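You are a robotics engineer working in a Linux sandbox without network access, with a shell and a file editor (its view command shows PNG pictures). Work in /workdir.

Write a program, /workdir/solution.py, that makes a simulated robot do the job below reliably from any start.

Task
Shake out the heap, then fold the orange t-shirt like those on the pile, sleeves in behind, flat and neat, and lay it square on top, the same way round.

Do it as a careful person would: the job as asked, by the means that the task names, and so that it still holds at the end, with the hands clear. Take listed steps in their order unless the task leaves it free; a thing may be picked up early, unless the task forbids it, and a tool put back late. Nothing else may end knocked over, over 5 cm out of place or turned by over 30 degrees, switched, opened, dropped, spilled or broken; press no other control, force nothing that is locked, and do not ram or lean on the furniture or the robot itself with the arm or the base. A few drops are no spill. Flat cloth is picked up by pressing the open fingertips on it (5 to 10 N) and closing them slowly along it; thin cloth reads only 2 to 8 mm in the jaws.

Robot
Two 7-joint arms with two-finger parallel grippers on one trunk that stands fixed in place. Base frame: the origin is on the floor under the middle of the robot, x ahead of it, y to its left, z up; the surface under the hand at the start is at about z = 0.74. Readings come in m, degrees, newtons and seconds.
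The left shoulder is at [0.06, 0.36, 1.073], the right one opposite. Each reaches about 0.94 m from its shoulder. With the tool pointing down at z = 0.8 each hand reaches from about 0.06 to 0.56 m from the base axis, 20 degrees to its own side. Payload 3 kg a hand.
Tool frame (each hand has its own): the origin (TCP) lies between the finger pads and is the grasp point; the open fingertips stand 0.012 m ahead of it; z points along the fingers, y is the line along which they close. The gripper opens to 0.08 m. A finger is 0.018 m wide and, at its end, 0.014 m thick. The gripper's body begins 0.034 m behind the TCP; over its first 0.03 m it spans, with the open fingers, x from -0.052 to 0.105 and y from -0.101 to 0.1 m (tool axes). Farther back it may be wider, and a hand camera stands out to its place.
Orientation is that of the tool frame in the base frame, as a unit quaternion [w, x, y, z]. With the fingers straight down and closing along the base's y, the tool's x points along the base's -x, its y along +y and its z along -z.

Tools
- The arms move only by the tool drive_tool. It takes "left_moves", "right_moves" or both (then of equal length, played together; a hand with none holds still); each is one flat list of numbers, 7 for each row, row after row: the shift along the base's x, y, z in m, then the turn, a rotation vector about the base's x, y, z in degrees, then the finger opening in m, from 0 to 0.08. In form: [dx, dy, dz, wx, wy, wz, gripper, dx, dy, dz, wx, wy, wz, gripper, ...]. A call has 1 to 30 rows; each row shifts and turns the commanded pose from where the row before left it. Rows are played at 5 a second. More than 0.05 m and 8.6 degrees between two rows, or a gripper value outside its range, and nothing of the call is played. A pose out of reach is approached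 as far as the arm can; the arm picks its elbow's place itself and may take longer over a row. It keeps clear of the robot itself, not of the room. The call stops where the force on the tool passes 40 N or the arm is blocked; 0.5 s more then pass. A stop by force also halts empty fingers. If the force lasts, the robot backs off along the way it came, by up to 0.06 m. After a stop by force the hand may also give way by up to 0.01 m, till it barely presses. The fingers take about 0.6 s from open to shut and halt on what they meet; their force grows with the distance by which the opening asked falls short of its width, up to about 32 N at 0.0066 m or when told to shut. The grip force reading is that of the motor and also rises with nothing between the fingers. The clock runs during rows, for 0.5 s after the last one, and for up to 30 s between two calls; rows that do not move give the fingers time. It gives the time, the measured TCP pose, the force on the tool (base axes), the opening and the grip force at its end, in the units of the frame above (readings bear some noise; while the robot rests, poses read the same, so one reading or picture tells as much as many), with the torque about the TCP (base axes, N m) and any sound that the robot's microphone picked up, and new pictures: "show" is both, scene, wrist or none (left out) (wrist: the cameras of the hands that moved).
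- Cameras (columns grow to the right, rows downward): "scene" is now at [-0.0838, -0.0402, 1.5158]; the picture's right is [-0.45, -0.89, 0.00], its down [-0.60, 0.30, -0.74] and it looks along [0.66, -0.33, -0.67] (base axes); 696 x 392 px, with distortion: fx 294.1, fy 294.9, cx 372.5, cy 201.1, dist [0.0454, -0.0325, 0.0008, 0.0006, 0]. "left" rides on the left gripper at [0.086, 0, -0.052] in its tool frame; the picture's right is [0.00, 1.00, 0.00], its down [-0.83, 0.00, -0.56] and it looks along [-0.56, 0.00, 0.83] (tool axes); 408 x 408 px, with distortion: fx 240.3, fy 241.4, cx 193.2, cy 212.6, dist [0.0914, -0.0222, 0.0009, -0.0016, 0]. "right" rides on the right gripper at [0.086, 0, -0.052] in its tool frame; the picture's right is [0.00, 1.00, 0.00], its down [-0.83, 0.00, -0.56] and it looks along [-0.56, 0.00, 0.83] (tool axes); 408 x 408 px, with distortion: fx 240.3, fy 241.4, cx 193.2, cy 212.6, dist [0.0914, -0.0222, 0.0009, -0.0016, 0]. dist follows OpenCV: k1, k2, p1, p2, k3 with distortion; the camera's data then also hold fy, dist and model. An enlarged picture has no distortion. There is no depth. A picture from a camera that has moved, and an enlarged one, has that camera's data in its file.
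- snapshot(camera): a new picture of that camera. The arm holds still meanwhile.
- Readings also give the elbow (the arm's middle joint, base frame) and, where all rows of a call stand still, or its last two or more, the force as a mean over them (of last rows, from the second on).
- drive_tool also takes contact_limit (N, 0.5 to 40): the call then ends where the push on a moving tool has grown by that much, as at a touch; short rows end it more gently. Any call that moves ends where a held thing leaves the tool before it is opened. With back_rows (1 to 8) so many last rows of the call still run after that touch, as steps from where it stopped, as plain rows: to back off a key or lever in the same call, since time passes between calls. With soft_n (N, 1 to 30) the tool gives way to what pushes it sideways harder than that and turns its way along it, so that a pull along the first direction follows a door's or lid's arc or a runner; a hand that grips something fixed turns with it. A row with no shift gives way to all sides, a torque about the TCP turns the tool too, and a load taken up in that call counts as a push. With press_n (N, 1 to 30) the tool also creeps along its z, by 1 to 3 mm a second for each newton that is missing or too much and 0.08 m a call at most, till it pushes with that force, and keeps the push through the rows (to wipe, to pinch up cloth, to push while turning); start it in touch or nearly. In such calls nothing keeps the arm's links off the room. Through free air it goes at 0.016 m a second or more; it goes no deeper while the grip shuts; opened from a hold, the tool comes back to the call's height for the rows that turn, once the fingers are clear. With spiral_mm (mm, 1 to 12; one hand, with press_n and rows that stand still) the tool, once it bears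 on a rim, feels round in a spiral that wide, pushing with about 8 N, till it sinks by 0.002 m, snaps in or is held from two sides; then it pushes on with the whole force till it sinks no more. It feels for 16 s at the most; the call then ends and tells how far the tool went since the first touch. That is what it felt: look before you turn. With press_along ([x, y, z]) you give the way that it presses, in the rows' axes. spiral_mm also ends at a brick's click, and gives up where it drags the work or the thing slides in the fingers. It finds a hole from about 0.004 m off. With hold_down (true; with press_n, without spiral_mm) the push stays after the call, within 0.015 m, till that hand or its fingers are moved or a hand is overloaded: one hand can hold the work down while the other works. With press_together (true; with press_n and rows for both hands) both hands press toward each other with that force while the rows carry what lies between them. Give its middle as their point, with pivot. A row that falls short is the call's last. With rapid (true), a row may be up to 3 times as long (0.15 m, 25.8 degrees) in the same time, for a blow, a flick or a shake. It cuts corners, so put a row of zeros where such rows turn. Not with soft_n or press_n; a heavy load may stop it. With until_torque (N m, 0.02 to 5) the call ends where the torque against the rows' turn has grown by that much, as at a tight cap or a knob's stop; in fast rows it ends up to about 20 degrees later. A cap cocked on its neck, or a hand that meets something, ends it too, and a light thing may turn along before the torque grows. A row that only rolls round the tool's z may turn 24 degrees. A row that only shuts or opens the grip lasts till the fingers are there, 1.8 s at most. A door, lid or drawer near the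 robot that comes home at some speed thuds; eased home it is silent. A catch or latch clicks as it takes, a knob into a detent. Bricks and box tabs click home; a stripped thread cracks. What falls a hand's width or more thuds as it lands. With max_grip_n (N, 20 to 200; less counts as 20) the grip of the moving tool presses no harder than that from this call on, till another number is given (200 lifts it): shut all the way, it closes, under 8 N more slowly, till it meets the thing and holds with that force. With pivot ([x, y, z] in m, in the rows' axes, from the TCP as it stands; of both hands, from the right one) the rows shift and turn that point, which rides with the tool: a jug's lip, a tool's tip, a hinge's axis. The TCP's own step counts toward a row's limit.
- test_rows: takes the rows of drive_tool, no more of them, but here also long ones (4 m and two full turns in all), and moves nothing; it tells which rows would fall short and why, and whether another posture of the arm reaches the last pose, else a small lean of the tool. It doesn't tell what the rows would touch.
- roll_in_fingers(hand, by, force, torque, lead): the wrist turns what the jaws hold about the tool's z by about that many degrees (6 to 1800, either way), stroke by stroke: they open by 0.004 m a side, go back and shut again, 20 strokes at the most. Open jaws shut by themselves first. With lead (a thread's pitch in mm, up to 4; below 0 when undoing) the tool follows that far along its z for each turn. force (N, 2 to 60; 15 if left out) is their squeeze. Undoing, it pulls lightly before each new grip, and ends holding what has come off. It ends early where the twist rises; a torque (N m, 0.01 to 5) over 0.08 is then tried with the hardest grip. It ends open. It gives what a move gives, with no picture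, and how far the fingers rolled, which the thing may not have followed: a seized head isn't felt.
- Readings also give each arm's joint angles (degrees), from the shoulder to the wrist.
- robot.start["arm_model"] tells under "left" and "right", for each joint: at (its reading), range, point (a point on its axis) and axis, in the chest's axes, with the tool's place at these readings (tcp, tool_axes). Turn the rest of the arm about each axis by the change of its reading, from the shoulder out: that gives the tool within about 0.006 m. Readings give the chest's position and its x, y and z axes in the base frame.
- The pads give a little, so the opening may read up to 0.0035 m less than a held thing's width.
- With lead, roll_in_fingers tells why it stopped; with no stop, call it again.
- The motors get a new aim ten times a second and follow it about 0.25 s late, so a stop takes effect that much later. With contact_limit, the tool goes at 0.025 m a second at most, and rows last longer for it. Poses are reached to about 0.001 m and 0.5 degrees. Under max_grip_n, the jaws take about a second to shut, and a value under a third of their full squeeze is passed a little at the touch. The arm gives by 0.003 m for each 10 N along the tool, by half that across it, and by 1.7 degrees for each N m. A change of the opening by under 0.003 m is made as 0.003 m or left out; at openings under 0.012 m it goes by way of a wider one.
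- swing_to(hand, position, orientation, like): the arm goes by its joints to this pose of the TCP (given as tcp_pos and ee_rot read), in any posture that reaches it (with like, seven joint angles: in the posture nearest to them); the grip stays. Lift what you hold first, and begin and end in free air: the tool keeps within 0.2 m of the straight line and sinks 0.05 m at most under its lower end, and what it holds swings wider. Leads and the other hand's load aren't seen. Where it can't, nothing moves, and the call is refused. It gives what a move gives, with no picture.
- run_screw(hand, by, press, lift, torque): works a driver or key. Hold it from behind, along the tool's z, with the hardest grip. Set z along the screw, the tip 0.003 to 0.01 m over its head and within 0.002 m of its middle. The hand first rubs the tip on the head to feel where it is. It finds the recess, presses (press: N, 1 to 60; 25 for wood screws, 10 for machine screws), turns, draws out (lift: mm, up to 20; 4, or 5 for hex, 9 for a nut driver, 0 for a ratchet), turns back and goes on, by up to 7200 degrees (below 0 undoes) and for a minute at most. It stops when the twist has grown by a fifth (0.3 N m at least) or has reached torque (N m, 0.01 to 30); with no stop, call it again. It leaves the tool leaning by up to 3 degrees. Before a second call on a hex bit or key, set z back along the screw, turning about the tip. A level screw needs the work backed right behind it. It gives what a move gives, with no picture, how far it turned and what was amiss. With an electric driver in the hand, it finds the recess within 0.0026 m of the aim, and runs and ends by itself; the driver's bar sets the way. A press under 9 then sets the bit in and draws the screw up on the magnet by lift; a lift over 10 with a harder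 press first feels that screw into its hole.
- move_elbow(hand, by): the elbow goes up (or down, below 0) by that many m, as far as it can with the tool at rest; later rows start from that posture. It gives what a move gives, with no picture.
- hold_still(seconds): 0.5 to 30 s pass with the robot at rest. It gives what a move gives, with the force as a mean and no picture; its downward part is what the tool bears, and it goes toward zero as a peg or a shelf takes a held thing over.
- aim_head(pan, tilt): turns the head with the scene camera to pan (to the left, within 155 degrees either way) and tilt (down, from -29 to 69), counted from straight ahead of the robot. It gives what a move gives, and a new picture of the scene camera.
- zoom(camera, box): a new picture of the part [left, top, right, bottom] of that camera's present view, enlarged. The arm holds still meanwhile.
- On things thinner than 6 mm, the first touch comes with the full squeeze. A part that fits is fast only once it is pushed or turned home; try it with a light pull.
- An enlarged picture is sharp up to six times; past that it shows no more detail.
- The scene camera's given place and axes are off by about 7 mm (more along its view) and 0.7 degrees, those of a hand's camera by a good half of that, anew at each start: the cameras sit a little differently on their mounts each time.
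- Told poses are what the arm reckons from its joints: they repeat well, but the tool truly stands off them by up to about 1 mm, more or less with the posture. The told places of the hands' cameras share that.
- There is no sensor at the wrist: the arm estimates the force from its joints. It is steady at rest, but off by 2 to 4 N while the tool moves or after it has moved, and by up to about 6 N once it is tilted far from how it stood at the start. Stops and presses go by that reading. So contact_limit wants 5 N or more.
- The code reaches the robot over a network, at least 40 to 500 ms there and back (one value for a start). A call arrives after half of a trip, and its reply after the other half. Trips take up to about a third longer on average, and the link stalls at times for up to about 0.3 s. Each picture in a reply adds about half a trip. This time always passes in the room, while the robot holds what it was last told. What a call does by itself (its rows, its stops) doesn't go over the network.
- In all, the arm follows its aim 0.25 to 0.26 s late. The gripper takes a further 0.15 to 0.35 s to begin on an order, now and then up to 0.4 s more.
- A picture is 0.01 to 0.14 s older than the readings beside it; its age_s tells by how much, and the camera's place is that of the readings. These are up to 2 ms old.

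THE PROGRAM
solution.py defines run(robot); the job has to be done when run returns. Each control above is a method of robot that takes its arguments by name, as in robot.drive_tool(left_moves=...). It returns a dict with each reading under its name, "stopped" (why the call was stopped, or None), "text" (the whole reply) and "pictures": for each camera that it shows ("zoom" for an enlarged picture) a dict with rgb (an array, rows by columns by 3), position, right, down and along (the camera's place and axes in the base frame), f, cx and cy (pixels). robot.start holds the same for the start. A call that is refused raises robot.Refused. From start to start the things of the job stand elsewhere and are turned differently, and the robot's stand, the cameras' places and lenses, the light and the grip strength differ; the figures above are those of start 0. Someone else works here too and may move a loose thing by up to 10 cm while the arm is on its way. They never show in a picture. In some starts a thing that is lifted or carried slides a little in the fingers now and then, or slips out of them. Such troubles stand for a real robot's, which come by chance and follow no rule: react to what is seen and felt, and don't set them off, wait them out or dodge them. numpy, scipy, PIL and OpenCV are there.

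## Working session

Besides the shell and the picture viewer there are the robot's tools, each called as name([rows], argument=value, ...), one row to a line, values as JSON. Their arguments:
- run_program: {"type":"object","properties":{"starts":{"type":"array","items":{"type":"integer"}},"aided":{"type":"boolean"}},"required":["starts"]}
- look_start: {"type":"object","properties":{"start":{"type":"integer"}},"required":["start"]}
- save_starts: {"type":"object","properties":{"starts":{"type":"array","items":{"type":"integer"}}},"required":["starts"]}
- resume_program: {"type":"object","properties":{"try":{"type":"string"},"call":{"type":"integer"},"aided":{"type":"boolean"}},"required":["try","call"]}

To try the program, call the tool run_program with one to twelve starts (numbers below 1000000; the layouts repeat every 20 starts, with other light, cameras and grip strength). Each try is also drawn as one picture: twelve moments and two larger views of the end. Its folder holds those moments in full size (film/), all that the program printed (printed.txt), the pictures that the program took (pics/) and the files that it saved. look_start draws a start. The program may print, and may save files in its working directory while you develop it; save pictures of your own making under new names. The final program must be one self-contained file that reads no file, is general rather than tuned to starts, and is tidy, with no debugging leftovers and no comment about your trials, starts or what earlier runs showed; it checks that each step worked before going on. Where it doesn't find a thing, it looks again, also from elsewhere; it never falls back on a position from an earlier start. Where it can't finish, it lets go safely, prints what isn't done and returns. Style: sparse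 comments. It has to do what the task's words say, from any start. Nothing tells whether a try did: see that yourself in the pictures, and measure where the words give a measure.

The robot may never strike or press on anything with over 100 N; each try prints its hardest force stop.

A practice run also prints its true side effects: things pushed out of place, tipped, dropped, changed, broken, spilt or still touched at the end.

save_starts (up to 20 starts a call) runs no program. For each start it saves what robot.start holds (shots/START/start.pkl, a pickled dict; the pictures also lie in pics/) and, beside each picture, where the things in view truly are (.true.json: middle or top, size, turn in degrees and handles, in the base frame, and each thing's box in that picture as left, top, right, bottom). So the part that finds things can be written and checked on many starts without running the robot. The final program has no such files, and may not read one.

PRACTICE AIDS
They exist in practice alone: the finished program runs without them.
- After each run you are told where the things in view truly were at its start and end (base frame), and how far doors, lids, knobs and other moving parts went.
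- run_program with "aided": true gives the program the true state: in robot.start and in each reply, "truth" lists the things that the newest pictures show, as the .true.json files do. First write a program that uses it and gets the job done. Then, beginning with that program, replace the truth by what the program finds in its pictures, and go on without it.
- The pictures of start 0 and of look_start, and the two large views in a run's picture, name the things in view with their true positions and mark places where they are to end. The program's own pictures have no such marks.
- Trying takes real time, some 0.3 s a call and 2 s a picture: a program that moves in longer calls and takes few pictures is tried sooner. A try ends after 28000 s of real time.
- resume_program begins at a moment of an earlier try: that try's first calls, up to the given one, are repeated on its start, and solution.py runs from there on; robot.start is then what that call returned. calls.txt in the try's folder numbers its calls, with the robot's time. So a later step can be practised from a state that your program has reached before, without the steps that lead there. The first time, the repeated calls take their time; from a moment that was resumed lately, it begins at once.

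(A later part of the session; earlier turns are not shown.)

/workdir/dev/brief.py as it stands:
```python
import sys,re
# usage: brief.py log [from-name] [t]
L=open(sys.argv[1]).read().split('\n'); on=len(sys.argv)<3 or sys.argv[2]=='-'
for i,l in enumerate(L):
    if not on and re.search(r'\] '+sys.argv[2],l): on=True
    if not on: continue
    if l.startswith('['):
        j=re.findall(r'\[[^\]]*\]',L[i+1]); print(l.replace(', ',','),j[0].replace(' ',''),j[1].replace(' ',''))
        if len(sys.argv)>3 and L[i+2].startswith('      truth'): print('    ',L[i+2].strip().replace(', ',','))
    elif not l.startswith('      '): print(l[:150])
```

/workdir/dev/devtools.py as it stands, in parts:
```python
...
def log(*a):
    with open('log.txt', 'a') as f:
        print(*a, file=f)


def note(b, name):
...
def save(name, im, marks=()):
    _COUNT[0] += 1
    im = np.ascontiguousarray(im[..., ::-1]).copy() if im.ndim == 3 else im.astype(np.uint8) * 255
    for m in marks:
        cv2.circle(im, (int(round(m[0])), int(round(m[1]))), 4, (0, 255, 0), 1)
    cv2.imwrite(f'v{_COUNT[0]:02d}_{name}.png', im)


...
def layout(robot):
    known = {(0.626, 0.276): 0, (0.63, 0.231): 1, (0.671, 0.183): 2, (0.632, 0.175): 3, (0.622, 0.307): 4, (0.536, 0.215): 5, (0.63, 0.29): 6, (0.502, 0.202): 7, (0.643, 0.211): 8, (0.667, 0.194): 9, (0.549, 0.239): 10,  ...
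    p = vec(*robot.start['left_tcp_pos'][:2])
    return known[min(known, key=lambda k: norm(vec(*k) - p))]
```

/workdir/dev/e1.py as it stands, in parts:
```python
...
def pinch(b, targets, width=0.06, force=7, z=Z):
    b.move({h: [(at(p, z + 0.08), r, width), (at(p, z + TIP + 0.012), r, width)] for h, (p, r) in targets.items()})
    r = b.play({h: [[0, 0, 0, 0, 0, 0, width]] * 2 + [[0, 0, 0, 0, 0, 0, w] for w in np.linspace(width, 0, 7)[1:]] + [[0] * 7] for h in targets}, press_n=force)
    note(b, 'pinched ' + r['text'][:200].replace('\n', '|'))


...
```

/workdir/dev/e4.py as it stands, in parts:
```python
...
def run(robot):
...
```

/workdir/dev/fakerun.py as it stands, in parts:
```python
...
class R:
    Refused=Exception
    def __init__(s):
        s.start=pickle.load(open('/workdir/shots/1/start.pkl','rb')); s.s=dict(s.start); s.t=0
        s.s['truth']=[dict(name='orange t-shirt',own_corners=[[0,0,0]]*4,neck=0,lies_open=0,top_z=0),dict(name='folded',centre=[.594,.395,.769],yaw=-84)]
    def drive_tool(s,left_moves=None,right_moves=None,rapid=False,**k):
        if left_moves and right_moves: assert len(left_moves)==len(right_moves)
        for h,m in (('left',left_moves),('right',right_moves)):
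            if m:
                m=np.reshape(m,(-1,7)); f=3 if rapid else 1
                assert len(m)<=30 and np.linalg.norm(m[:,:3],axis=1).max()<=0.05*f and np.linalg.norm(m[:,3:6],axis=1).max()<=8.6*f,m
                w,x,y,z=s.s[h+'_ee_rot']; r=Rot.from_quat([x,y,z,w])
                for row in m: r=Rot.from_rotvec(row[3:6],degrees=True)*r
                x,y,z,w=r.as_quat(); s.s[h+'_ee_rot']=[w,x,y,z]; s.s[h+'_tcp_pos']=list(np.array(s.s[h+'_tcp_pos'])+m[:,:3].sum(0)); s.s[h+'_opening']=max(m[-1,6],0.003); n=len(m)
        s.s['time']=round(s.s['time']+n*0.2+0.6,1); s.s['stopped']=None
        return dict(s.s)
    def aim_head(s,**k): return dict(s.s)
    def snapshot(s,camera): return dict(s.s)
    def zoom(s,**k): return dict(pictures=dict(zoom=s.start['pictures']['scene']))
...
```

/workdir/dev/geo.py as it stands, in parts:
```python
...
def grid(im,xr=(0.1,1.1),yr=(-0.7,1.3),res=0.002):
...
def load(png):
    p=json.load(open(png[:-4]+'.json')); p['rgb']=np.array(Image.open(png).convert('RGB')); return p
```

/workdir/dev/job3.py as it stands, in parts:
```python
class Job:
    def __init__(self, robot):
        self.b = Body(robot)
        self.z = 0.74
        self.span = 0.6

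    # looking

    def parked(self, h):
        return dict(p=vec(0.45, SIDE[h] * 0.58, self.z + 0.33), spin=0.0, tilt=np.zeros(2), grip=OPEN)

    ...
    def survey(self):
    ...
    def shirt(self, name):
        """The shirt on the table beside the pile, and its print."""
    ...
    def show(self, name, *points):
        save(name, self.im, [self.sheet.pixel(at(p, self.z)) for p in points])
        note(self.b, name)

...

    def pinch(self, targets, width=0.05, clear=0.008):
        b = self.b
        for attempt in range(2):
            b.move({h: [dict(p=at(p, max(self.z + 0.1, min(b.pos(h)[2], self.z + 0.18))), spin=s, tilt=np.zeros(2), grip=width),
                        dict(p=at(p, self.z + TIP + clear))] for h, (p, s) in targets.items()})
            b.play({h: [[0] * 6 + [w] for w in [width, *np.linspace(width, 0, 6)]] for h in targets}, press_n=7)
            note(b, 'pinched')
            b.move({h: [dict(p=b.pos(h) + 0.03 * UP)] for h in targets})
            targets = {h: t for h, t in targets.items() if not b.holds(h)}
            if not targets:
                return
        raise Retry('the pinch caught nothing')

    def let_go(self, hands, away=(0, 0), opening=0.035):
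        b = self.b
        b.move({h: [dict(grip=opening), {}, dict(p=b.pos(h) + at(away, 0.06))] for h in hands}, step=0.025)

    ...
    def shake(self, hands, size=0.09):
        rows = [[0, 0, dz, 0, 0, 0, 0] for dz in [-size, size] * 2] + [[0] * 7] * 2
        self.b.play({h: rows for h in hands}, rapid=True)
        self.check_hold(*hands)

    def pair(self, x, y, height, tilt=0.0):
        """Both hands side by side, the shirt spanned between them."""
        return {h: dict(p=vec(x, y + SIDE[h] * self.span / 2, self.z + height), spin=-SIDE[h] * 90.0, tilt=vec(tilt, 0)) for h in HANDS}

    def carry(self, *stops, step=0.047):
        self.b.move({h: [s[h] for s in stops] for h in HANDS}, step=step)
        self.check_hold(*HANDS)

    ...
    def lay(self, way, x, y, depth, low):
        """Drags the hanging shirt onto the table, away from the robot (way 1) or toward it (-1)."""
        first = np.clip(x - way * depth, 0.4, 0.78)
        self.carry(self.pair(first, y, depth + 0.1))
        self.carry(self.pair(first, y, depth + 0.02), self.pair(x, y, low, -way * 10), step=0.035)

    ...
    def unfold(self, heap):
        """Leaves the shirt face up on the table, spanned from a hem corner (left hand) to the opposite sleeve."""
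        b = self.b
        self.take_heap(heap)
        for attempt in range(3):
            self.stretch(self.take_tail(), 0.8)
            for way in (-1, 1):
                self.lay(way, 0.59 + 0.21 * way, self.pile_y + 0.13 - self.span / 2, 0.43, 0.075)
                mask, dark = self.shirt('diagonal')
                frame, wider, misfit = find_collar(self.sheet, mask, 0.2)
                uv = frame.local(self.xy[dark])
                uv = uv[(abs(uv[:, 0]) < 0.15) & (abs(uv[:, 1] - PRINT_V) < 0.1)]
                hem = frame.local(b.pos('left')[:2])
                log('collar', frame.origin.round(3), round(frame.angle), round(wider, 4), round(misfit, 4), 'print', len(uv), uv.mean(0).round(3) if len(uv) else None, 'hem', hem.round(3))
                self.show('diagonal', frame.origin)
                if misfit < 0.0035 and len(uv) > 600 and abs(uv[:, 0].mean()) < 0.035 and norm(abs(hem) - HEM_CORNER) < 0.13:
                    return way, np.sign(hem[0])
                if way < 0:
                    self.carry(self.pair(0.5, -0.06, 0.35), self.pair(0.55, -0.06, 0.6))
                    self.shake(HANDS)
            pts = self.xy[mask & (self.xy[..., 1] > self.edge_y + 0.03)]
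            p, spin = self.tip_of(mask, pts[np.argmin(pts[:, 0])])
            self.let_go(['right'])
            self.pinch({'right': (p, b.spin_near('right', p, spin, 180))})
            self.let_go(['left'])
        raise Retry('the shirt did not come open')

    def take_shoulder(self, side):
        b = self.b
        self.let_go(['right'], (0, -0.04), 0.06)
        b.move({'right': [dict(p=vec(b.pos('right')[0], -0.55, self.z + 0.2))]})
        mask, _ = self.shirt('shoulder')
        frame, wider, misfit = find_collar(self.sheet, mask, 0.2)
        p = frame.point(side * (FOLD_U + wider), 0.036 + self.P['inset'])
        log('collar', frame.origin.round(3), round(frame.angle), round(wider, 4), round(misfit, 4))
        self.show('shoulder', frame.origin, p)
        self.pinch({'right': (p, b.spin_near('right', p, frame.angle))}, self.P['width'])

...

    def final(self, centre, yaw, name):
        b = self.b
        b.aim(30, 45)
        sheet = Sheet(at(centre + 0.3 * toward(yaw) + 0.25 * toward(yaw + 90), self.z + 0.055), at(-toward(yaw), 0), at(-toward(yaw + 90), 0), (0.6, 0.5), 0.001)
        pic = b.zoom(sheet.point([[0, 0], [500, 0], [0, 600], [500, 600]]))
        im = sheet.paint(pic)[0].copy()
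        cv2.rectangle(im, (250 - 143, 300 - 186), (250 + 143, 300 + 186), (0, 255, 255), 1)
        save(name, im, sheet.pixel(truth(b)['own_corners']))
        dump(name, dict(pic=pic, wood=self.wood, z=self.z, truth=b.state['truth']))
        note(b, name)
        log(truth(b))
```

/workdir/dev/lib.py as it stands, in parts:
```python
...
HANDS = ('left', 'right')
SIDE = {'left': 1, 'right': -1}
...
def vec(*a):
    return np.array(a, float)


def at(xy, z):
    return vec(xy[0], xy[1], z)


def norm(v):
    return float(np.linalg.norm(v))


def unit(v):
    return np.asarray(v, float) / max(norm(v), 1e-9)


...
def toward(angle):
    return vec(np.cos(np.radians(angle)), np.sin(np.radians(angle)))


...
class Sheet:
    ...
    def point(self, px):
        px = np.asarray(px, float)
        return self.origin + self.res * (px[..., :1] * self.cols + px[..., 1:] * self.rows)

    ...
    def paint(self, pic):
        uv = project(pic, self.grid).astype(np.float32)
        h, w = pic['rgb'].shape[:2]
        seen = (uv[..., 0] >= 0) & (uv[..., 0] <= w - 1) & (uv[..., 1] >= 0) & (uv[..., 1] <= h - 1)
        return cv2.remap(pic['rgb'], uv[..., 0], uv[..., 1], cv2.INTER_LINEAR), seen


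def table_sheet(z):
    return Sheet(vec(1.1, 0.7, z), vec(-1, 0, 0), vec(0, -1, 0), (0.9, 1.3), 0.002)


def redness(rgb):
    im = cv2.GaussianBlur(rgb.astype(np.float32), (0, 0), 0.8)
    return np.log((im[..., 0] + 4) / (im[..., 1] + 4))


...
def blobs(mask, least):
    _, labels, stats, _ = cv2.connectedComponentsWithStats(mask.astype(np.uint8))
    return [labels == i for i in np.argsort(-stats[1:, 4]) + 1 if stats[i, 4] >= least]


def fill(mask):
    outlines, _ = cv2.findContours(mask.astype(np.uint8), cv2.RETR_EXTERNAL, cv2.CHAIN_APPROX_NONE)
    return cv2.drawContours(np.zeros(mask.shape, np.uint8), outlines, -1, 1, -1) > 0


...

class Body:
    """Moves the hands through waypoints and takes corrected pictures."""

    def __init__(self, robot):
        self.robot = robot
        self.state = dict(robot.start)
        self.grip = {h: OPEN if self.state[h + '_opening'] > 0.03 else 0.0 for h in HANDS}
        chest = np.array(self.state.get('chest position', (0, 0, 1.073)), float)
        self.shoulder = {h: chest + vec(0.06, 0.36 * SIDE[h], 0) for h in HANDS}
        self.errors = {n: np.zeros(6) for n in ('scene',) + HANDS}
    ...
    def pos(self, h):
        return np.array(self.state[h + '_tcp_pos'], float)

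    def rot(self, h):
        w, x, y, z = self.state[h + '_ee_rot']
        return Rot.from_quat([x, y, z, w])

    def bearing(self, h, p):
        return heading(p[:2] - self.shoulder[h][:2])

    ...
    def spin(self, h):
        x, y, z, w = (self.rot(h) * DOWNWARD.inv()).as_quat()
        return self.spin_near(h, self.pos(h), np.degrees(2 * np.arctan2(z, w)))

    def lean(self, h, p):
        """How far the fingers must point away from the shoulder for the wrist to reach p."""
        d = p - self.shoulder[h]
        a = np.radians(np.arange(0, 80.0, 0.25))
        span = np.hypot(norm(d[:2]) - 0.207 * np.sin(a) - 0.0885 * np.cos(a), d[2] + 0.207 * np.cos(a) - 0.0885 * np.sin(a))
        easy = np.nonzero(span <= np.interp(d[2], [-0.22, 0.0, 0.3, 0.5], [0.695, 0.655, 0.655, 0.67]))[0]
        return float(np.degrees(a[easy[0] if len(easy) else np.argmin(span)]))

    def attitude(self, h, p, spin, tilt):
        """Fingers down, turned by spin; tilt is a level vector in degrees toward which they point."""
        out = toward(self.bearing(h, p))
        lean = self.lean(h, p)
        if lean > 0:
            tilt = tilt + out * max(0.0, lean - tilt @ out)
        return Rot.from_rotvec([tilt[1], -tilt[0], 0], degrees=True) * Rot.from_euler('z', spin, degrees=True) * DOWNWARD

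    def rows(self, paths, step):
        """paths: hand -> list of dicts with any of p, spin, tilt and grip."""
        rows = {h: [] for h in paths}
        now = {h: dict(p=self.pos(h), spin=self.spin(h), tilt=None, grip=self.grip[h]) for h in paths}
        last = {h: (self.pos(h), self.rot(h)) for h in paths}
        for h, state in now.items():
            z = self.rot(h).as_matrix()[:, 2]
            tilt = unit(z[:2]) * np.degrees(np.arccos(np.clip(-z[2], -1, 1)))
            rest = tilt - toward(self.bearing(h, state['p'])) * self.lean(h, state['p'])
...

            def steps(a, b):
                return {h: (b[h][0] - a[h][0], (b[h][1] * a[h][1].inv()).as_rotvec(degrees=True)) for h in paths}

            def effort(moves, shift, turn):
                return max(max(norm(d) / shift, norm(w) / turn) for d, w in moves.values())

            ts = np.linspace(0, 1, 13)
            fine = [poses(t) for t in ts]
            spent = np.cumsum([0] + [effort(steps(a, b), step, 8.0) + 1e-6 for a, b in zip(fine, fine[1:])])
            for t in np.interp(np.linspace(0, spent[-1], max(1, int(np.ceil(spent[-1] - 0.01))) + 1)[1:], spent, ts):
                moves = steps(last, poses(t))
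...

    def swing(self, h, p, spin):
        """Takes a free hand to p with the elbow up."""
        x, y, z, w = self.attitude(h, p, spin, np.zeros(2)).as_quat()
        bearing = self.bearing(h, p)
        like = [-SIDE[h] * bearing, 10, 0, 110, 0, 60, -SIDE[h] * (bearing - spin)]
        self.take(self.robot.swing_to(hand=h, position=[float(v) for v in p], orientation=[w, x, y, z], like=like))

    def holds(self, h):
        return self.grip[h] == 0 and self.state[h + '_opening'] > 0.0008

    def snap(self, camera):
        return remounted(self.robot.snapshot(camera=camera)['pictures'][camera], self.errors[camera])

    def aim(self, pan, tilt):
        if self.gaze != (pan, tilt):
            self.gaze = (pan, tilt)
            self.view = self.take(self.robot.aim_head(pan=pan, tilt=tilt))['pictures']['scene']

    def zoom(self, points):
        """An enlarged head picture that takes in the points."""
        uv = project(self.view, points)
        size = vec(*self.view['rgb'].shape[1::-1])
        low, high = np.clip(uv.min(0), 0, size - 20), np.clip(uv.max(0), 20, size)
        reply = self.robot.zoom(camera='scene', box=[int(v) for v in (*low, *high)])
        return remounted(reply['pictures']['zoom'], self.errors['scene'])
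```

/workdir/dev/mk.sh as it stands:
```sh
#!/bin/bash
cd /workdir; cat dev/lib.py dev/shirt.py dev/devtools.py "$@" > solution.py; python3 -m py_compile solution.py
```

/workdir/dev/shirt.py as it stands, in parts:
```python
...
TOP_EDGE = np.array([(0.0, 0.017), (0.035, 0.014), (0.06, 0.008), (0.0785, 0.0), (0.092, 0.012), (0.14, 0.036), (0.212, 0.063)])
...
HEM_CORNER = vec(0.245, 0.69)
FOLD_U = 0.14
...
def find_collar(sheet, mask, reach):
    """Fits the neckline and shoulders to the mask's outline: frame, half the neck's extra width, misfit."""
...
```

View /workdir/pics/t.png

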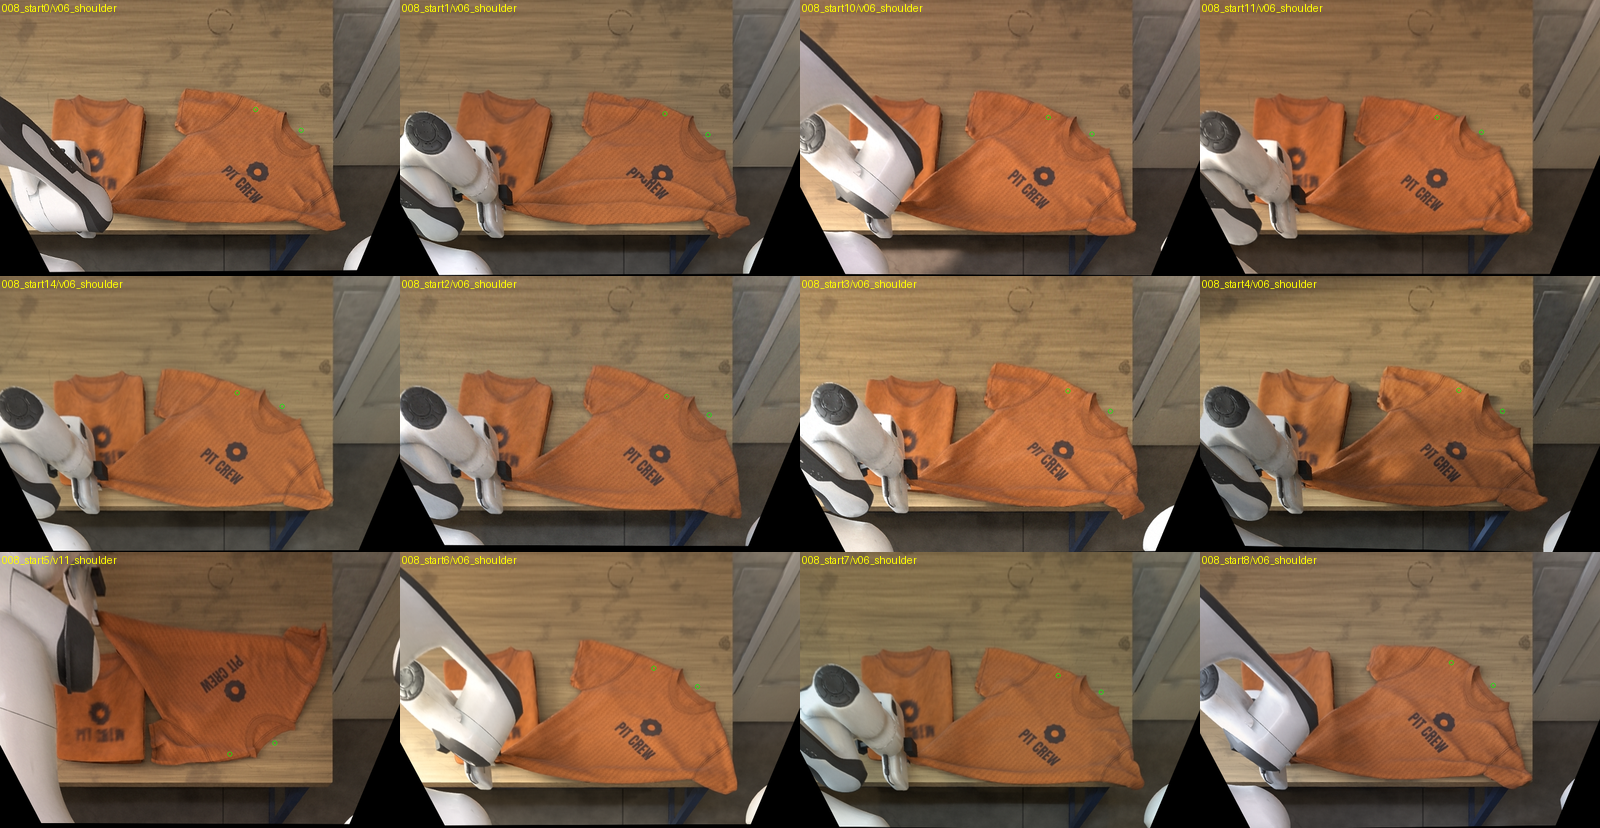

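```bash
cd /workdir; for r in runs/005_start0 runs/006_start1 runs/007_start0; do echo $r; ls $r | tr '\n' ' '; echo; done; grep -n "def \|shoulder" dev/e2.py | head -40; cat dev/chain.py | head -70
```

```text
runs/005_start0
calls.txt d00_cal.pkl film film.png log.txt pics printed.txt solution.py v01_start.png 
runs/006_start1
calls.txt d04_held.pkl d07_held.pkl d10_held.pkl film film.png log.txt pics printed.txt solution.py v01_start.png v02_hang.png v03_tail.png v04_held.png v05_hang.png v06_tail.png v07_held.png v08_hang.png v09_tail.png v10_held.png v11_laid.png 
runs/007_start0
calls.txt film film.png log.txt pics printed.txt solution.py 
4:    def __init__(self, robot):
8:    def parked(self, h):
11:    def look_table(self):
16:    def survey(self):
35:    def cloth(self, im, seen):
38:    def pinch(self, targets, width=0.06):
48:    def shake(self, hands):
52:    def hang_length(self, h):
64:    def tip_of(self, mask, tip):
70:    def hang(self, h):
79:    def take_tail(self, h, length):
94:    def look_held(self, x):
103:    def stretch(self, span, x=0.6, y=-0.08):
124:    def let_go(self, h):
129:def run(robot):
import numpy as np, cv2
def sim(rows,h0,L=0.365,n=16,mu=0.5,damp=0.6,tau=0.06,draw=None):
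    # rows: (B,R,2) steps; returns tip x (relative to the farthest hand x), final slack
    rows=np.asarray(rows,float); B=len(rows); dt=0.002
    way=np.concatenate([np.zeros((B,1,2)),np.cumsum(rows,1)],1); way[...,1]+=np.asarray(h0).reshape(-1,1)
    l=L/n; p=np.zeros((B,n+1,2)); p[...,1]=way[:,:1,1]-l*np.arange(n+1); v=np.zeros_like(p)
    f1=way[:,0].copy(); f2=f1.copy(); shots=[]
    for k in range(int((rows.shape[1]*0.2+0.8)/dt)):
        t=k*dt/0.2; i=min(int(t),rows.shape[1]-1); a=min(t-i,1)
        aim=way[:,i]*(1-a)+way[:,i+1]*a
        f1+=(aim-f1)*dt/tau; f2+=(f1-f2)*dt/tau
        v[...,1]-=9.81*dt; v*=1-dt*(damp+0.6*np.linalg.norm(v,axis=-1,keepdims=True))
        q=p+v*dt; q[:,0]=f2
        pen=np.maximum(-q[...,1],0); dx=q[...,0]-p[...,0]
        q[...,0]-=np.clip(dx,-mu*pen,mu*pen); q[...,1]+=pen
        q[:,1:-1]+=0.002*(q[:,2:]+q[:,:-2]-2*q[:,1:-1])
        for it in range(8):
            for o in (0,1):
                d=q[:,o+1::2]-q[:,o:-1:2]; s=np.linalg.norm(d,axis=-1,keepdims=True); c=0.5*(1-l/s)*d
                q[:,o:-1:2]+=c; q[:,o+1::2]-=c; q[:,0]=f2
        q[...,1]=np.maximum(q[...,1],0)
        v=(q-p)/dt; p=q
        if k%50==0: shots.append(p.copy())
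    return p[:,-1,0]-way[...,0].max(1),np.array(shots),way
def draw(shots,name):
    B=shots.shape[1]; im=np.full((300*((B+3)//4),450*4,3),255,np.uint8)
    for b in range(B):
        for k,s in enumerate(shots[:,b]):
            pts=np.stack([450*(b%4)+120+s[:,0]*550,300*(b//4)+285-s[:,1]*550],1).astype(np.int32)
            c=int(255*k/len(shots)); cv2.polylines(im,[pts],False,(255-c,0,c),1,cv2.LINE_AA)
    cv2.imwrite(name,im)
if __name__=='__main__':
    Z=(0,0)
    C=[[(.047,0)]*3+[(0,-.047)]*2+[(-.02,-.04)]*5,
       [(.1,0)]*2+[(0,-.06),(-.05,-.12),(-.03,-.12),(0,-.05)]+[Z]*4,
       [(.1,0)]*2+[(0,-.1),(0,-.14),(-.03,-.1)]+[Z]*5,
       [(.1,0)]*2+[(0,-.03),(0,-.14),(-.03,-.14)]+[Z]*5,
       [(.08,0)]*3+[(0,-.13),(0,-.14),(-.03,-.07)]+[Z]*4,
       [(.13,0)]*2+[(0,-.1),(0,-.14),(-.03,-.1)]+[Z]*5,
       [(-.07,0)]*2+[Z]+[(.08,0)]*2+[(0,-.1),(0,-.14),(-.03,-.1)]+[Z]*2,
       [(-.047,0)]*3+[(.07,0)]*3+[(0,-.13),(0,-.14),(-.03,-.07)]+[Z]*1]
    for kw in ({},dict(damp=2),dict(tau=0.11),dict(mu=0.3)):
        r,shots,way=sim(C,[0.39]*len(C),**kw); print(kw,r.round(3))
        if not kw: draw(shots,'/tmp/a.png')
```

```bash
cd /workdir; cp dev/lib.py dev/lib_old.py; python3 - <<'E'
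lib=open('dev/lib.py').read()
a=lib.index("    def rows(self, paths, step):"); b=lib.index("    def swing(self, h, p, spin):")
new='''    def course(self, paths, step):
        """Poses a row apart; paths: hand -> list of dicts with any of p, spin, tilt and grip."""
        now = {h: dict(p=self.pos(h), spin=self.spin(h), tilt=None, grip=self.grip[h]) for h in paths}
        for h, state in now.items():
            z = self.rot(h).as_matrix()[:, 2]
            tilt = unit(z[:2]) * np.degrees(np.arccos(np.clip(-z[2], -1, 1)))
            rest = tilt - toward(self.bearing(h, state['p'])) * self.lean(h, state['p'])
            state['tilt'] = tilt if norm(rest) > 3 else np.zeros(2)
        course = []
        for i in range(max(len(p) for p in paths.values())):
            goal = {h: {**now[h], **(paths[h][i] if i < len(paths[h]) else {})} for h in paths}

            def poses(t):
                mixed = {h: [now[h][k] + (goal[h][k] - now[h][k]) * t for k in ('p', 'spin', 'tilt')] for h in paths}
                return {h: (m[0], self.attitude(h, *m), goal[h]['grip']) for h, m in mixed.items()}

            ts = np.linspace(0, 1, 13)
            fine = [poses(t) for t in ts]
            spent = np.cumsum([0] + [effort(steps(a, b), step, 8.0) + 1e-6 for a, b in zip(fine, fine[1:])])
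            count = max(1, int(np.ceil(spent[-1] - 0.01)))
            course += [poses(t) for t in np.interp(np.linspace(0, spent[-1], count + 1)[1:], spent, ts)]
            now = goal
        return course

    def take(self, reply):
        self.state.update(reply)
        return reply

    def play(self, rows, **options):
        """Returns how many of the rows were played."""
        reply = self.take(self.robot.drive_tool(**{h + '_moves': [float(v) for row in r for v in row] for h, r in rows.items()}, **options))
        for h, r in rows.items():
            self.grip[h] = r[-1][6]
        if reply['stopped']:  # dev
            log('  stopped:', reply['stopped'][:90])  # dev
        row = re.search(r'row (\\d+)', reply['stopped'] or '')
        return int(row.group(1)) - 1 if row else len(r)

    def move(self, paths, step=0.047, **options):
        """True when the hands got there."""
        course, halts = self.course(paths, step), 0
        goal = course[-1]
        while course:
            last, rows, source = {h: (self.pos(h), self.rot(h)) for h in paths}, {h: [] for h in paths}, []
            for i, pose in enumerate(course):
                moves = steps(last, pose)
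                parts = max(1, int(np.ceil(effort(moves, 0.0499, 8.55))))
                for h, (d, w) in moves.items():
                    rows[h] += [[*d / parts, *w / parts, pose[h][2]]] * parts
                source += [i] * parts
                last = pose
            played = self.play({h: r[:30] for h, r in rows.items()}, **options)
            course = course[source[played]:] if played < len(source) else []
            if self.state['stopped']:
                halts += 1
                if halts > 3 or 'left the tool' not in self.state['stopped']:
                    break
        missed = [h for h in paths if norm(goal[h][0] - self.pos(h)) > 0.012]
        for h in missed:  # dev
            log('  short', h, goal[h][0].round(3), self.pos(h), self.state[h + '_joint angles'])  # dev
        return not missed

'''
lib=lib[:a]+new+lib[b:]
lib=lib.replace("import numpy as np\n","import re\n\nimport numpy as np\n",1)
lib=lib.replace('''class Body:
''','''def steps(a, b):
    return {h: (b[h][0] - a[h][0], (b[h][1] * a[h][1].inv()).as_rotvec(degrees=True)) for h in a}


def effort(moves, shift, turn):
    return max(max(norm(d) / shift, norm(w) / turn) for d, w in moves.values())


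class Body:
''')
lib=lib.replace("[0.695, 0.655, 0.655, 0.67]","[0.705, 0.67, 0.665, 0.675]")
lib=lib.replace('''        self.take(self.robot.swing_to(hand=h, position=[float(v) for v in p], orientation=[w, x, y, z], like=like))
''','''        try:
            self.take(self.robot.swing_to(hand=h, position=[float(v) for v in p], orientation=[w, x, y, z], like=like))
        except self.robot.Refused as e:
            log('  refused', e)  # dev
            self.move({h: [dict(p=p, spin=spin, tilt=np.zeros(2))]})
''')
open('dev/lib.py','w').write(lib)

s=open('dev/job3.py').read()
a=s.index("    def take_shoulder(self, side):"); b=s.index("    def final(self, centre, yaw, name):")
new='''    def take_shoulders(self):
        b, P = self.b, self.P
        self.let_go(HANDS, (0, 0), 0.06)
        b.swing('right', vec(0.42, -0.55, self.z + 0.2), 0.0)
        mask, _ = self.shirt('shoulder')
        frame, wider, misfit = find_collar(self.sheet, mask, 0.2)
        log('collar', frame.origin.round(3), round(frame.angle), round(wider, 4), round(misfit, 4))
        self.pin_v = np.interp(P['u'], *TOP_EDGE.T) + P['inset']
        targets = {h: (frame.point(-SIDE[h] * (P['u'] + wider), self.pin_v), frame.angle % 360 - 180 - SIDE[h] * P['twist']) for h in HANDS}
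        self.show('shoulder', frame.origin, *[t[0] for t in targets.values()])
        b.swing('left', at(targets['left'][0] + vec(-0.03, 0.05), self.z + 0.12), targets['left'][1])
        self.pinch(targets, P['width'])

    def halve(self):
        b, P = self.b, self.P
        self.span = 2 * P['u'] - (0.02 if P['twist'] == 0 else 0.0)
        self.twist = P['twist']
        y, fold, drop = 0.05, 0.40, 0.69 - self.pin_v
        self.carry({h: dict(p=at(b.pos(h), self.z + 0.2)) for h in HANDS}, self.pair(0.58, y, drop + 0.13))
        self.shake(HANDS)
        self.carry(self.pair(0.76, y, drop + 0.08))
        b.aim(0, 28)
        save('hang', b.zoom([vec(0.76, y + s, self.z + h) for s in (-0.35, 0.35) for h in (0, 0.78)])['rgb'])
        note(b, 'hang')
        end = fold + 0.36 - self.pin_v
        turn = 0.36 - self.pin_v
        self.carry(self.pair(0.77, y, drop), self.pair(fold - 0.055, y, turn), self.pair(end - 0.13, y, 0.16, -P['tilt'] / 2),
                   self.pair(end - 0.01, y, P['arc'], -P['tilt']), self.pair(end, y, 0.03, -P['tilt']), step=0.03)
        note(b, 'halved')
        self.let_go(HANDS, (0.02, 0))
        b.swing('left', vec(0.5, 0.55, self.z + 0.25), 0.0)
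        b.swing('right', vec(0.45, -0.5, self.z + 0.2), 0.0)

    def take_crest(self):
        b, P = self.b, self.P
        mask, _ = self.shirt('halved')
        frame, wider, misfit = find_collar(self.sheet, mask, 0.14)
        log('collar', frame.origin.round(3), round(frame.angle), round(wider, 4), round(misfit, 4))
        y = 0.05 - FOLD_U
        if misfit < 0.003 and abs(frame.origin[1] - 0.05) < 0.03:
            y = frame.origin[1] - FOLD_U
        xs = self.xy[mask & (abs(self.xy[..., 1] - y) < 0.004)][:, 0]
        near, far = xs.min() + 0.022, xs.max() - 0.03
        self.gap = far - near
        log('crest', y, xs.min(), xs.max())
        targets = {'left': (vec(far, y), 0.0), 'right': (vec(near, y), 0.0)}
        self.show('halved', frame.origin, *[t[0] for t in targets.values()])
        self.pinch(targets, P['width2'], 0.014, 9)
        return vec((near + far) / 2, y)

    def abreast(self, middle, angle, height, tilt=0.0):
        """The hands on a line through middle; angle is the heading from the right hand to the left."""
        return {h: dict(p=at(middle + SIDE[h] * self.gap / 2 * toward(angle), self.z + height), spin=angle, tilt=tilt * toward(angle + 90)) for h in HANDS}

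    def place(self, middle):
        b, P = self.b, self.P
        pile = max((o for o in b.state['truth'] if o['name'].startswith('folded')), key=lambda o: o['centre'][2])
        centre, yaw, top = vec(*pile['centre'][:2]), pile['yaw'] + 90, 0.039
        base = centre + (-0.183 + 0.022 + self.gap / 2) * toward(yaw)

        def station(s, height, tilt=0.0):
            return self.abreast(base + s * toward(yaw + 90), yaw, top + height, tilt)

        self.carry(self.abreast(middle + vec(0, 0.03), 0.0, 0.15), self.abreast(middle + vec(0, 0.15), 0.0, 0.45), station(-0.12, 0.6, 15))
        self.shake(HANDS, 0.05)
        b.aim(15, 35)
        save('crest', b.zoom([at(base + vec(d, -0.12), self.z + h) for d in (-0.25, 0.25) for h in (0, 0.7)])['rgb'])
        note(b, 'crest')
        reach = next(s for s in np.arange(P['far'], -0.1, -0.005) if norm(station(s, 0.27)['right']['p'] - b.shoulder['right']) < 0.925)
        log('reach', reach)
        self.carry(station(P['touch'], 0.5, 20), station(min(P['touch'] + 0.11, reach), 0.37, 35), station(reach, 0.29, 55), station(reach, P['low'], 55), step=0.025)
        note(b, 'turn')
        save('turn', b.snap('scene')['rgb'])
        self.carry(station(0.0, 0.16, 35), station(-0.1, 0.035, 30), step=0.025)
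        note(b, 'placed')
        self.let_go(HANDS, -0.035 * toward(yaw + 90), 0.04)
        b.swing('right', self.parked('right')['p'], 0.0)
        b.swing('left', vec(0.35, 0.75, self.z + 0.3), 0.0)
        self.final(centre, yaw, 'final')

'''
s=s[:a]+new+s[b:]
s=s.replace("def pinch(self, targets, width=0.05, clear=0.008):","def pinch(self, targets, width=0.05, clear=0.008, force=7):").replace("press_n=7)","press_n=force)")
s=s.replace("spin=-SIDE[h] * 90.0, tilt=vec(tilt, 0))","spin=-SIDE[h] * float(self.twist), tilt=vec(tilt, 0))").replace("        self.span = 0.6\n","        self.span = 0.6\n        self.twist = 90\n")
s=s.replace("self.pair(x, y, low, -way * 10)","self.pair(x, y, low)").replace("self.pile_y + 0.13 - self.span / 2","self.pile_y + 0.23 - self.span / 2").replace("for way in (-1, 1):","for way in (-1,):")
s=s.replace("""                if way < 0:
                    self.carry(self.pair(0.5, -0.06, 0.35), self.pair(0.55, -0.06, 0.6))
                    self.shake(HANDS)
""","").replace("pts[np.argmin(pts[:, 0])]","pts[np.argmax(pts[:, 0])]").replace("len(uv) > 600 and abs(uv[:, 0].mean()) < 0.035 and norm(abs(hem) - HEM_CORNER) < 0.13","len(uv) > 500 and abs(uv[:, 0].mean()) < 0.035")
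open('dev/job5.py','w').write(s)
open('dev/e5.py','w').write('''def run(robot):
    job = Job(robot)
    n = layout(robot)
    job.P = P = dict(u=0.2, inset=0.022, twist=0, width=0.05, tilt=25, arc=0.08, width2=0.075, far=0.18, touch=-0.07, low=0.25)
    P.update({3: {}, 1: dict(twist=90, inset=0.026), 7: dict(u=0.17), 10: dict(u=0.17, twist=90, inset=0.026)}.get(n, {}))
    log(n, P)
    try:
        heap = job.survey()
        job.unfold(heap)
        job.take_shoulders()
        job.halve()
        job.place(job.take_crest())
    except Exception:
        import traceback
        log(traceback.format_exc())
''')
f=open('dev/fakerun.py').read()
f=f[:f.index("if __name__")]
f=f.replace("    def aim_head","""    def swing_to(s,hand,position,orientation,like):
        s.s[hand+'_tcp_pos']=position; s.s[hand+'_ee_rot']=orientation; s.s['time']+=4; return dict(s.s)
    def aim_head""").replace("Refused=Exception","class Refused(Exception): pass")
f+='''if __name__=='__main__':
    if os.path.exists('log.txt'): os.remove('log.txt')
    r=R(); j=S.Job(r); j.P=dict(u=0.2, inset=0.022, twist=0, width=0.05, tilt=25, arc=0.08, width2=0.075, far=0.18, touch=-0.07, low=0.25)
    j.sheet=S.table_sheet(.74); j.xy=j.sheet.grid[...,:2]; j.wood=.2; j.pile_y=.2; j.edge_y=-.38
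    d=pickle.load(open('/workdir/runs/008_start1/d05_shoulder.pkl','rb'))
    im,seen=j.sheet.paint(d['pic']); X,Y=j.xy[...,0],j.xy[...,1]
    raw=(S.redness(im)>d['wood']+0.18)&seen; m=S.fill(S.blobs(raw&(Y<0.16),2000)[0]); j.im=im
    j.shirt=lambda name:(m,m&~raw)
    j.take_heap=lambda h:j.pinch({'right':(S.vec(.6,-.3),50.)})
    print(j.unfold(None)); j.take_shoulders(); j.halve()
    m=(abs(X-.57)<.17)&(abs(Y-.05)<.24)
    j.place(j.take_crest()); print(r.s['time'])
'''
open('dev/fakerun.py','w').write(f)
E
dev/mk.sh dev/job5.py dev/e5.py; python3 dev/fakerun.py; python3 dev/brief.py /tmp/fr/log.txt shoulder | cut -c1-110
```

```text
(-1, np.float64(-1.0))
107.2
[41.4] shoulder: l [0.38,0.43,0.875] o=0.06 r [0.42,-0.55,0.94] o=0.06 [8,7,5,111,-1,62,13] [1,-10,4,132,1,58,
[50.0] pinched: l [0.757,-0.104,0.76] o=0.003 r [0.456,-0.378,0.76] o=0.003 [8,7,5,111,-1,62,13] [1,-10,4,132,
[58.4] hang: l [0.76,0.24,1.43] o=0.003 r [0.76,-0.14,1.43] o=0.003 [8,7,5,111,-1,62,13] [1,-10,4,132,1,58,5]
[66.8] halved: l [0.68,0.24,0.77] o=0.003 r [0.68,-0.14,0.77] o=0.003 [8,7,5,111,-1,62,13] [1,-10,4,132,1,58,5
collar [0.527 0.304] 271 -0.0001 0.0049
crest -0.09000000000000001 0.4 0.7380000000000001
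[76.4] halved: l [0.5,0.55,0.99] o=0.035 r [0.45,-0.5,0.94] o=0.035 [8,7,5,111,-1,62,13] [1,-10,4,132,1,58,5]
[82.8] pinched: l [0.708,-0.09,0.766] o=0.003 r [0.422,-0.09,0.766] o=0.003 [8,7,5,111,-1,62,13] [1,-10,4,132,
[89.6] crest: l [0.731,0.289,1.379] o=0.003 r [0.446,0.259,1.379] o=0.003 [8,7,5,111,-1,62,13] [1,-10,4,132,1,
reach 0.10999999999999993
[94.2] turn: l [0.707,0.517,1.029] o=0.003 r [0.422,0.488,1.029] o=0.003 [8,7,5,111,-1,62,13] [1,-10,4,132,1,5
[97.6] placed: l [0.729,0.309,0.814] o=0.003 r [0.444,0.279,0.814] o=0.003 [8,7,5,111,-1,62,13] [1,-10,4,132,1
[107.2] final: l [0.35,0.75,1.04] o=0.04 r [0.45,-0.58,1.07] o=0.04 [8,7,5,111,-1,62,13] [1,-10,4,132,1,58,5]
{'name': 'orange t-shirt', 'own_corners': [[0, 0, 0], [0, 0, 0], [0, 0, 0], [0, 0, 0]], 'neck': 0, 'lies_open'
```

run_program(starts=[3,1,7,10], aided=true)

```text
start 3: the program ran to its end; ended at 146 s after 70 calls; force stops 1, the hardest at 53 N; side effects: none; picture: runs/012_start3/film.png
truly, at the start (base frame, m): orange t-shirt middle [0.632, -0.167, 0.784], its own corners (two of the hem, then the upper outer ends) [[0.538, -0.175, 0.743], [0.642, -0.149, 0.742], [0.551, -0.292, 0.752], [0.563, -0.108, 0.741]], the middle of its top edge [0.741, -0.199, 0.744], 12% lying open; folded orange t-shirt middle [0.57, 0.335, 0.769], turned -95.0 degrees; folded orange t-shirt middle [0.586, 0.332, 0.749], turned -98.0 degrees
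truly, at the end (base frame, m): orange t-shirt middle [0.523, 0.303, 0.794], its own corners (two of the hem, then the upper outer ends) [[0.725, 0.185, 0.757], [0.643, 0.416, 0.793], [0.53, 0.311, 0.804], [0.554, 0.154, 0.741]], the middle of its top edge [0.651, 0.379, 0.782], 27% lying open

start 1: the program ran to its end; ended at 148 s after 58 calls; force stops 1, the hardest at 48 N; side effects: work tee is still touched; picture: runs/012_start1/film.png
truly, at the start (base frame, m): orange t-shirt middle [0.632, -0.167, 0.784], its own corners (two of the hem, then the upper outer ends) [[0.538, -0.175, 0.743], [0.642, -0.149, 0.742], [0.551, -0.292, 0.752], [0.563, -0.108, 0.741]], the middle of its top edge [0.741, -0.199, 0.744], 12% lying open; folded orange t-shirt middle [0.594, 0.365, 0.769], turned -101.0 degrees; folded orange t-shirt middle [0.61, 0.368, 0.749], turned -104.0 degrees
truly, at the end (base frame, m): orange t-shirt middle [0.6, 0.038, 0.759], its own corners (two of the hem, then the upper outer ends) [[0.776, 0.245, 0.749], [0.787, -0.132, 0.742], [0.57, -0.184, 0.741], [0.573, 0.336, 0.78]], the middle of its top edge [0.707, 0.026, 0.746], 47% lying open

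start 7: the program ran to its end; ended at 184 s after 71 calls; force stops 1, the hardest at 47 N; side effects: none; picture: runs/012_start7/film.png
truly, at the start (base frame, m): orange t-shirt middle [0.648, -0.213, 0.784], its own corners (two of the hem, then the upper outer ends) [[0.742, -0.205, 0.743], [0.638, -0.231, 0.742], [0.729, -0.088, 0.752], [0.717, -0.272, 0.741]], the middle of its top edge [0.539, -0.181, 0.744], 12% lying open; folded orange t-shirt middle [0.588, 0.334, 0.769], turned -86.0 degrees; folded orange t-shirt middle [0.603, 0.343, 0.749], turned -89.0 degrees
truly, at the end (base frame, m): orange t-shirt middle [0.565, 0.275, 0.8], its own corners (two of the hem, then the upper outer ends) [[0.707, 0.185, 0.747], [0.69, 0.301, 0.806], [0.512, 0.304, 0.788], [0.674, 0.215, 0.791]], the middle of its top edge [0.72, 0.335, 0.819], 20% lying open

start 10: the program ran to its end; ended at 133 s after 58 calls; force stops 0; side effects: work tee is still touched; picture: runs/012_start10/film.png
truly, at the start (base frame, m): orange t-shirt middle [0.649, -0.212, 0.784], its own corners (two of the hem, then the upper outer ends) [[0.742, -0.205, 0.743], [0.638, -0.231, 0.742], [0.729, -0.087, 0.752], [0.717, -0.272, 0.741]], the middle of its top edge [0.539, -0.181, 0.744], 12% lying open; folded orange t-shirt middle [0.583, 0.382, 0.769], turned -94.0 degrees; folded orange t-shirt middle [0.6, 0.38, 0.749], turned -97.0 degrees
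truly, at the end (base frame, m): orange t-shirt middle [0.593, 0.042, 0.758], its own corners (two of the hem, then the upper outer ends) [[0.676, 0.183, 0.741], [0.755, -0.098, 0.742], [0.529, -0.186, 0.753], [0.543, 0.225, 0.755]], the middle of its top edge [0.714, 0.018, 0.747], 37% lying open
```

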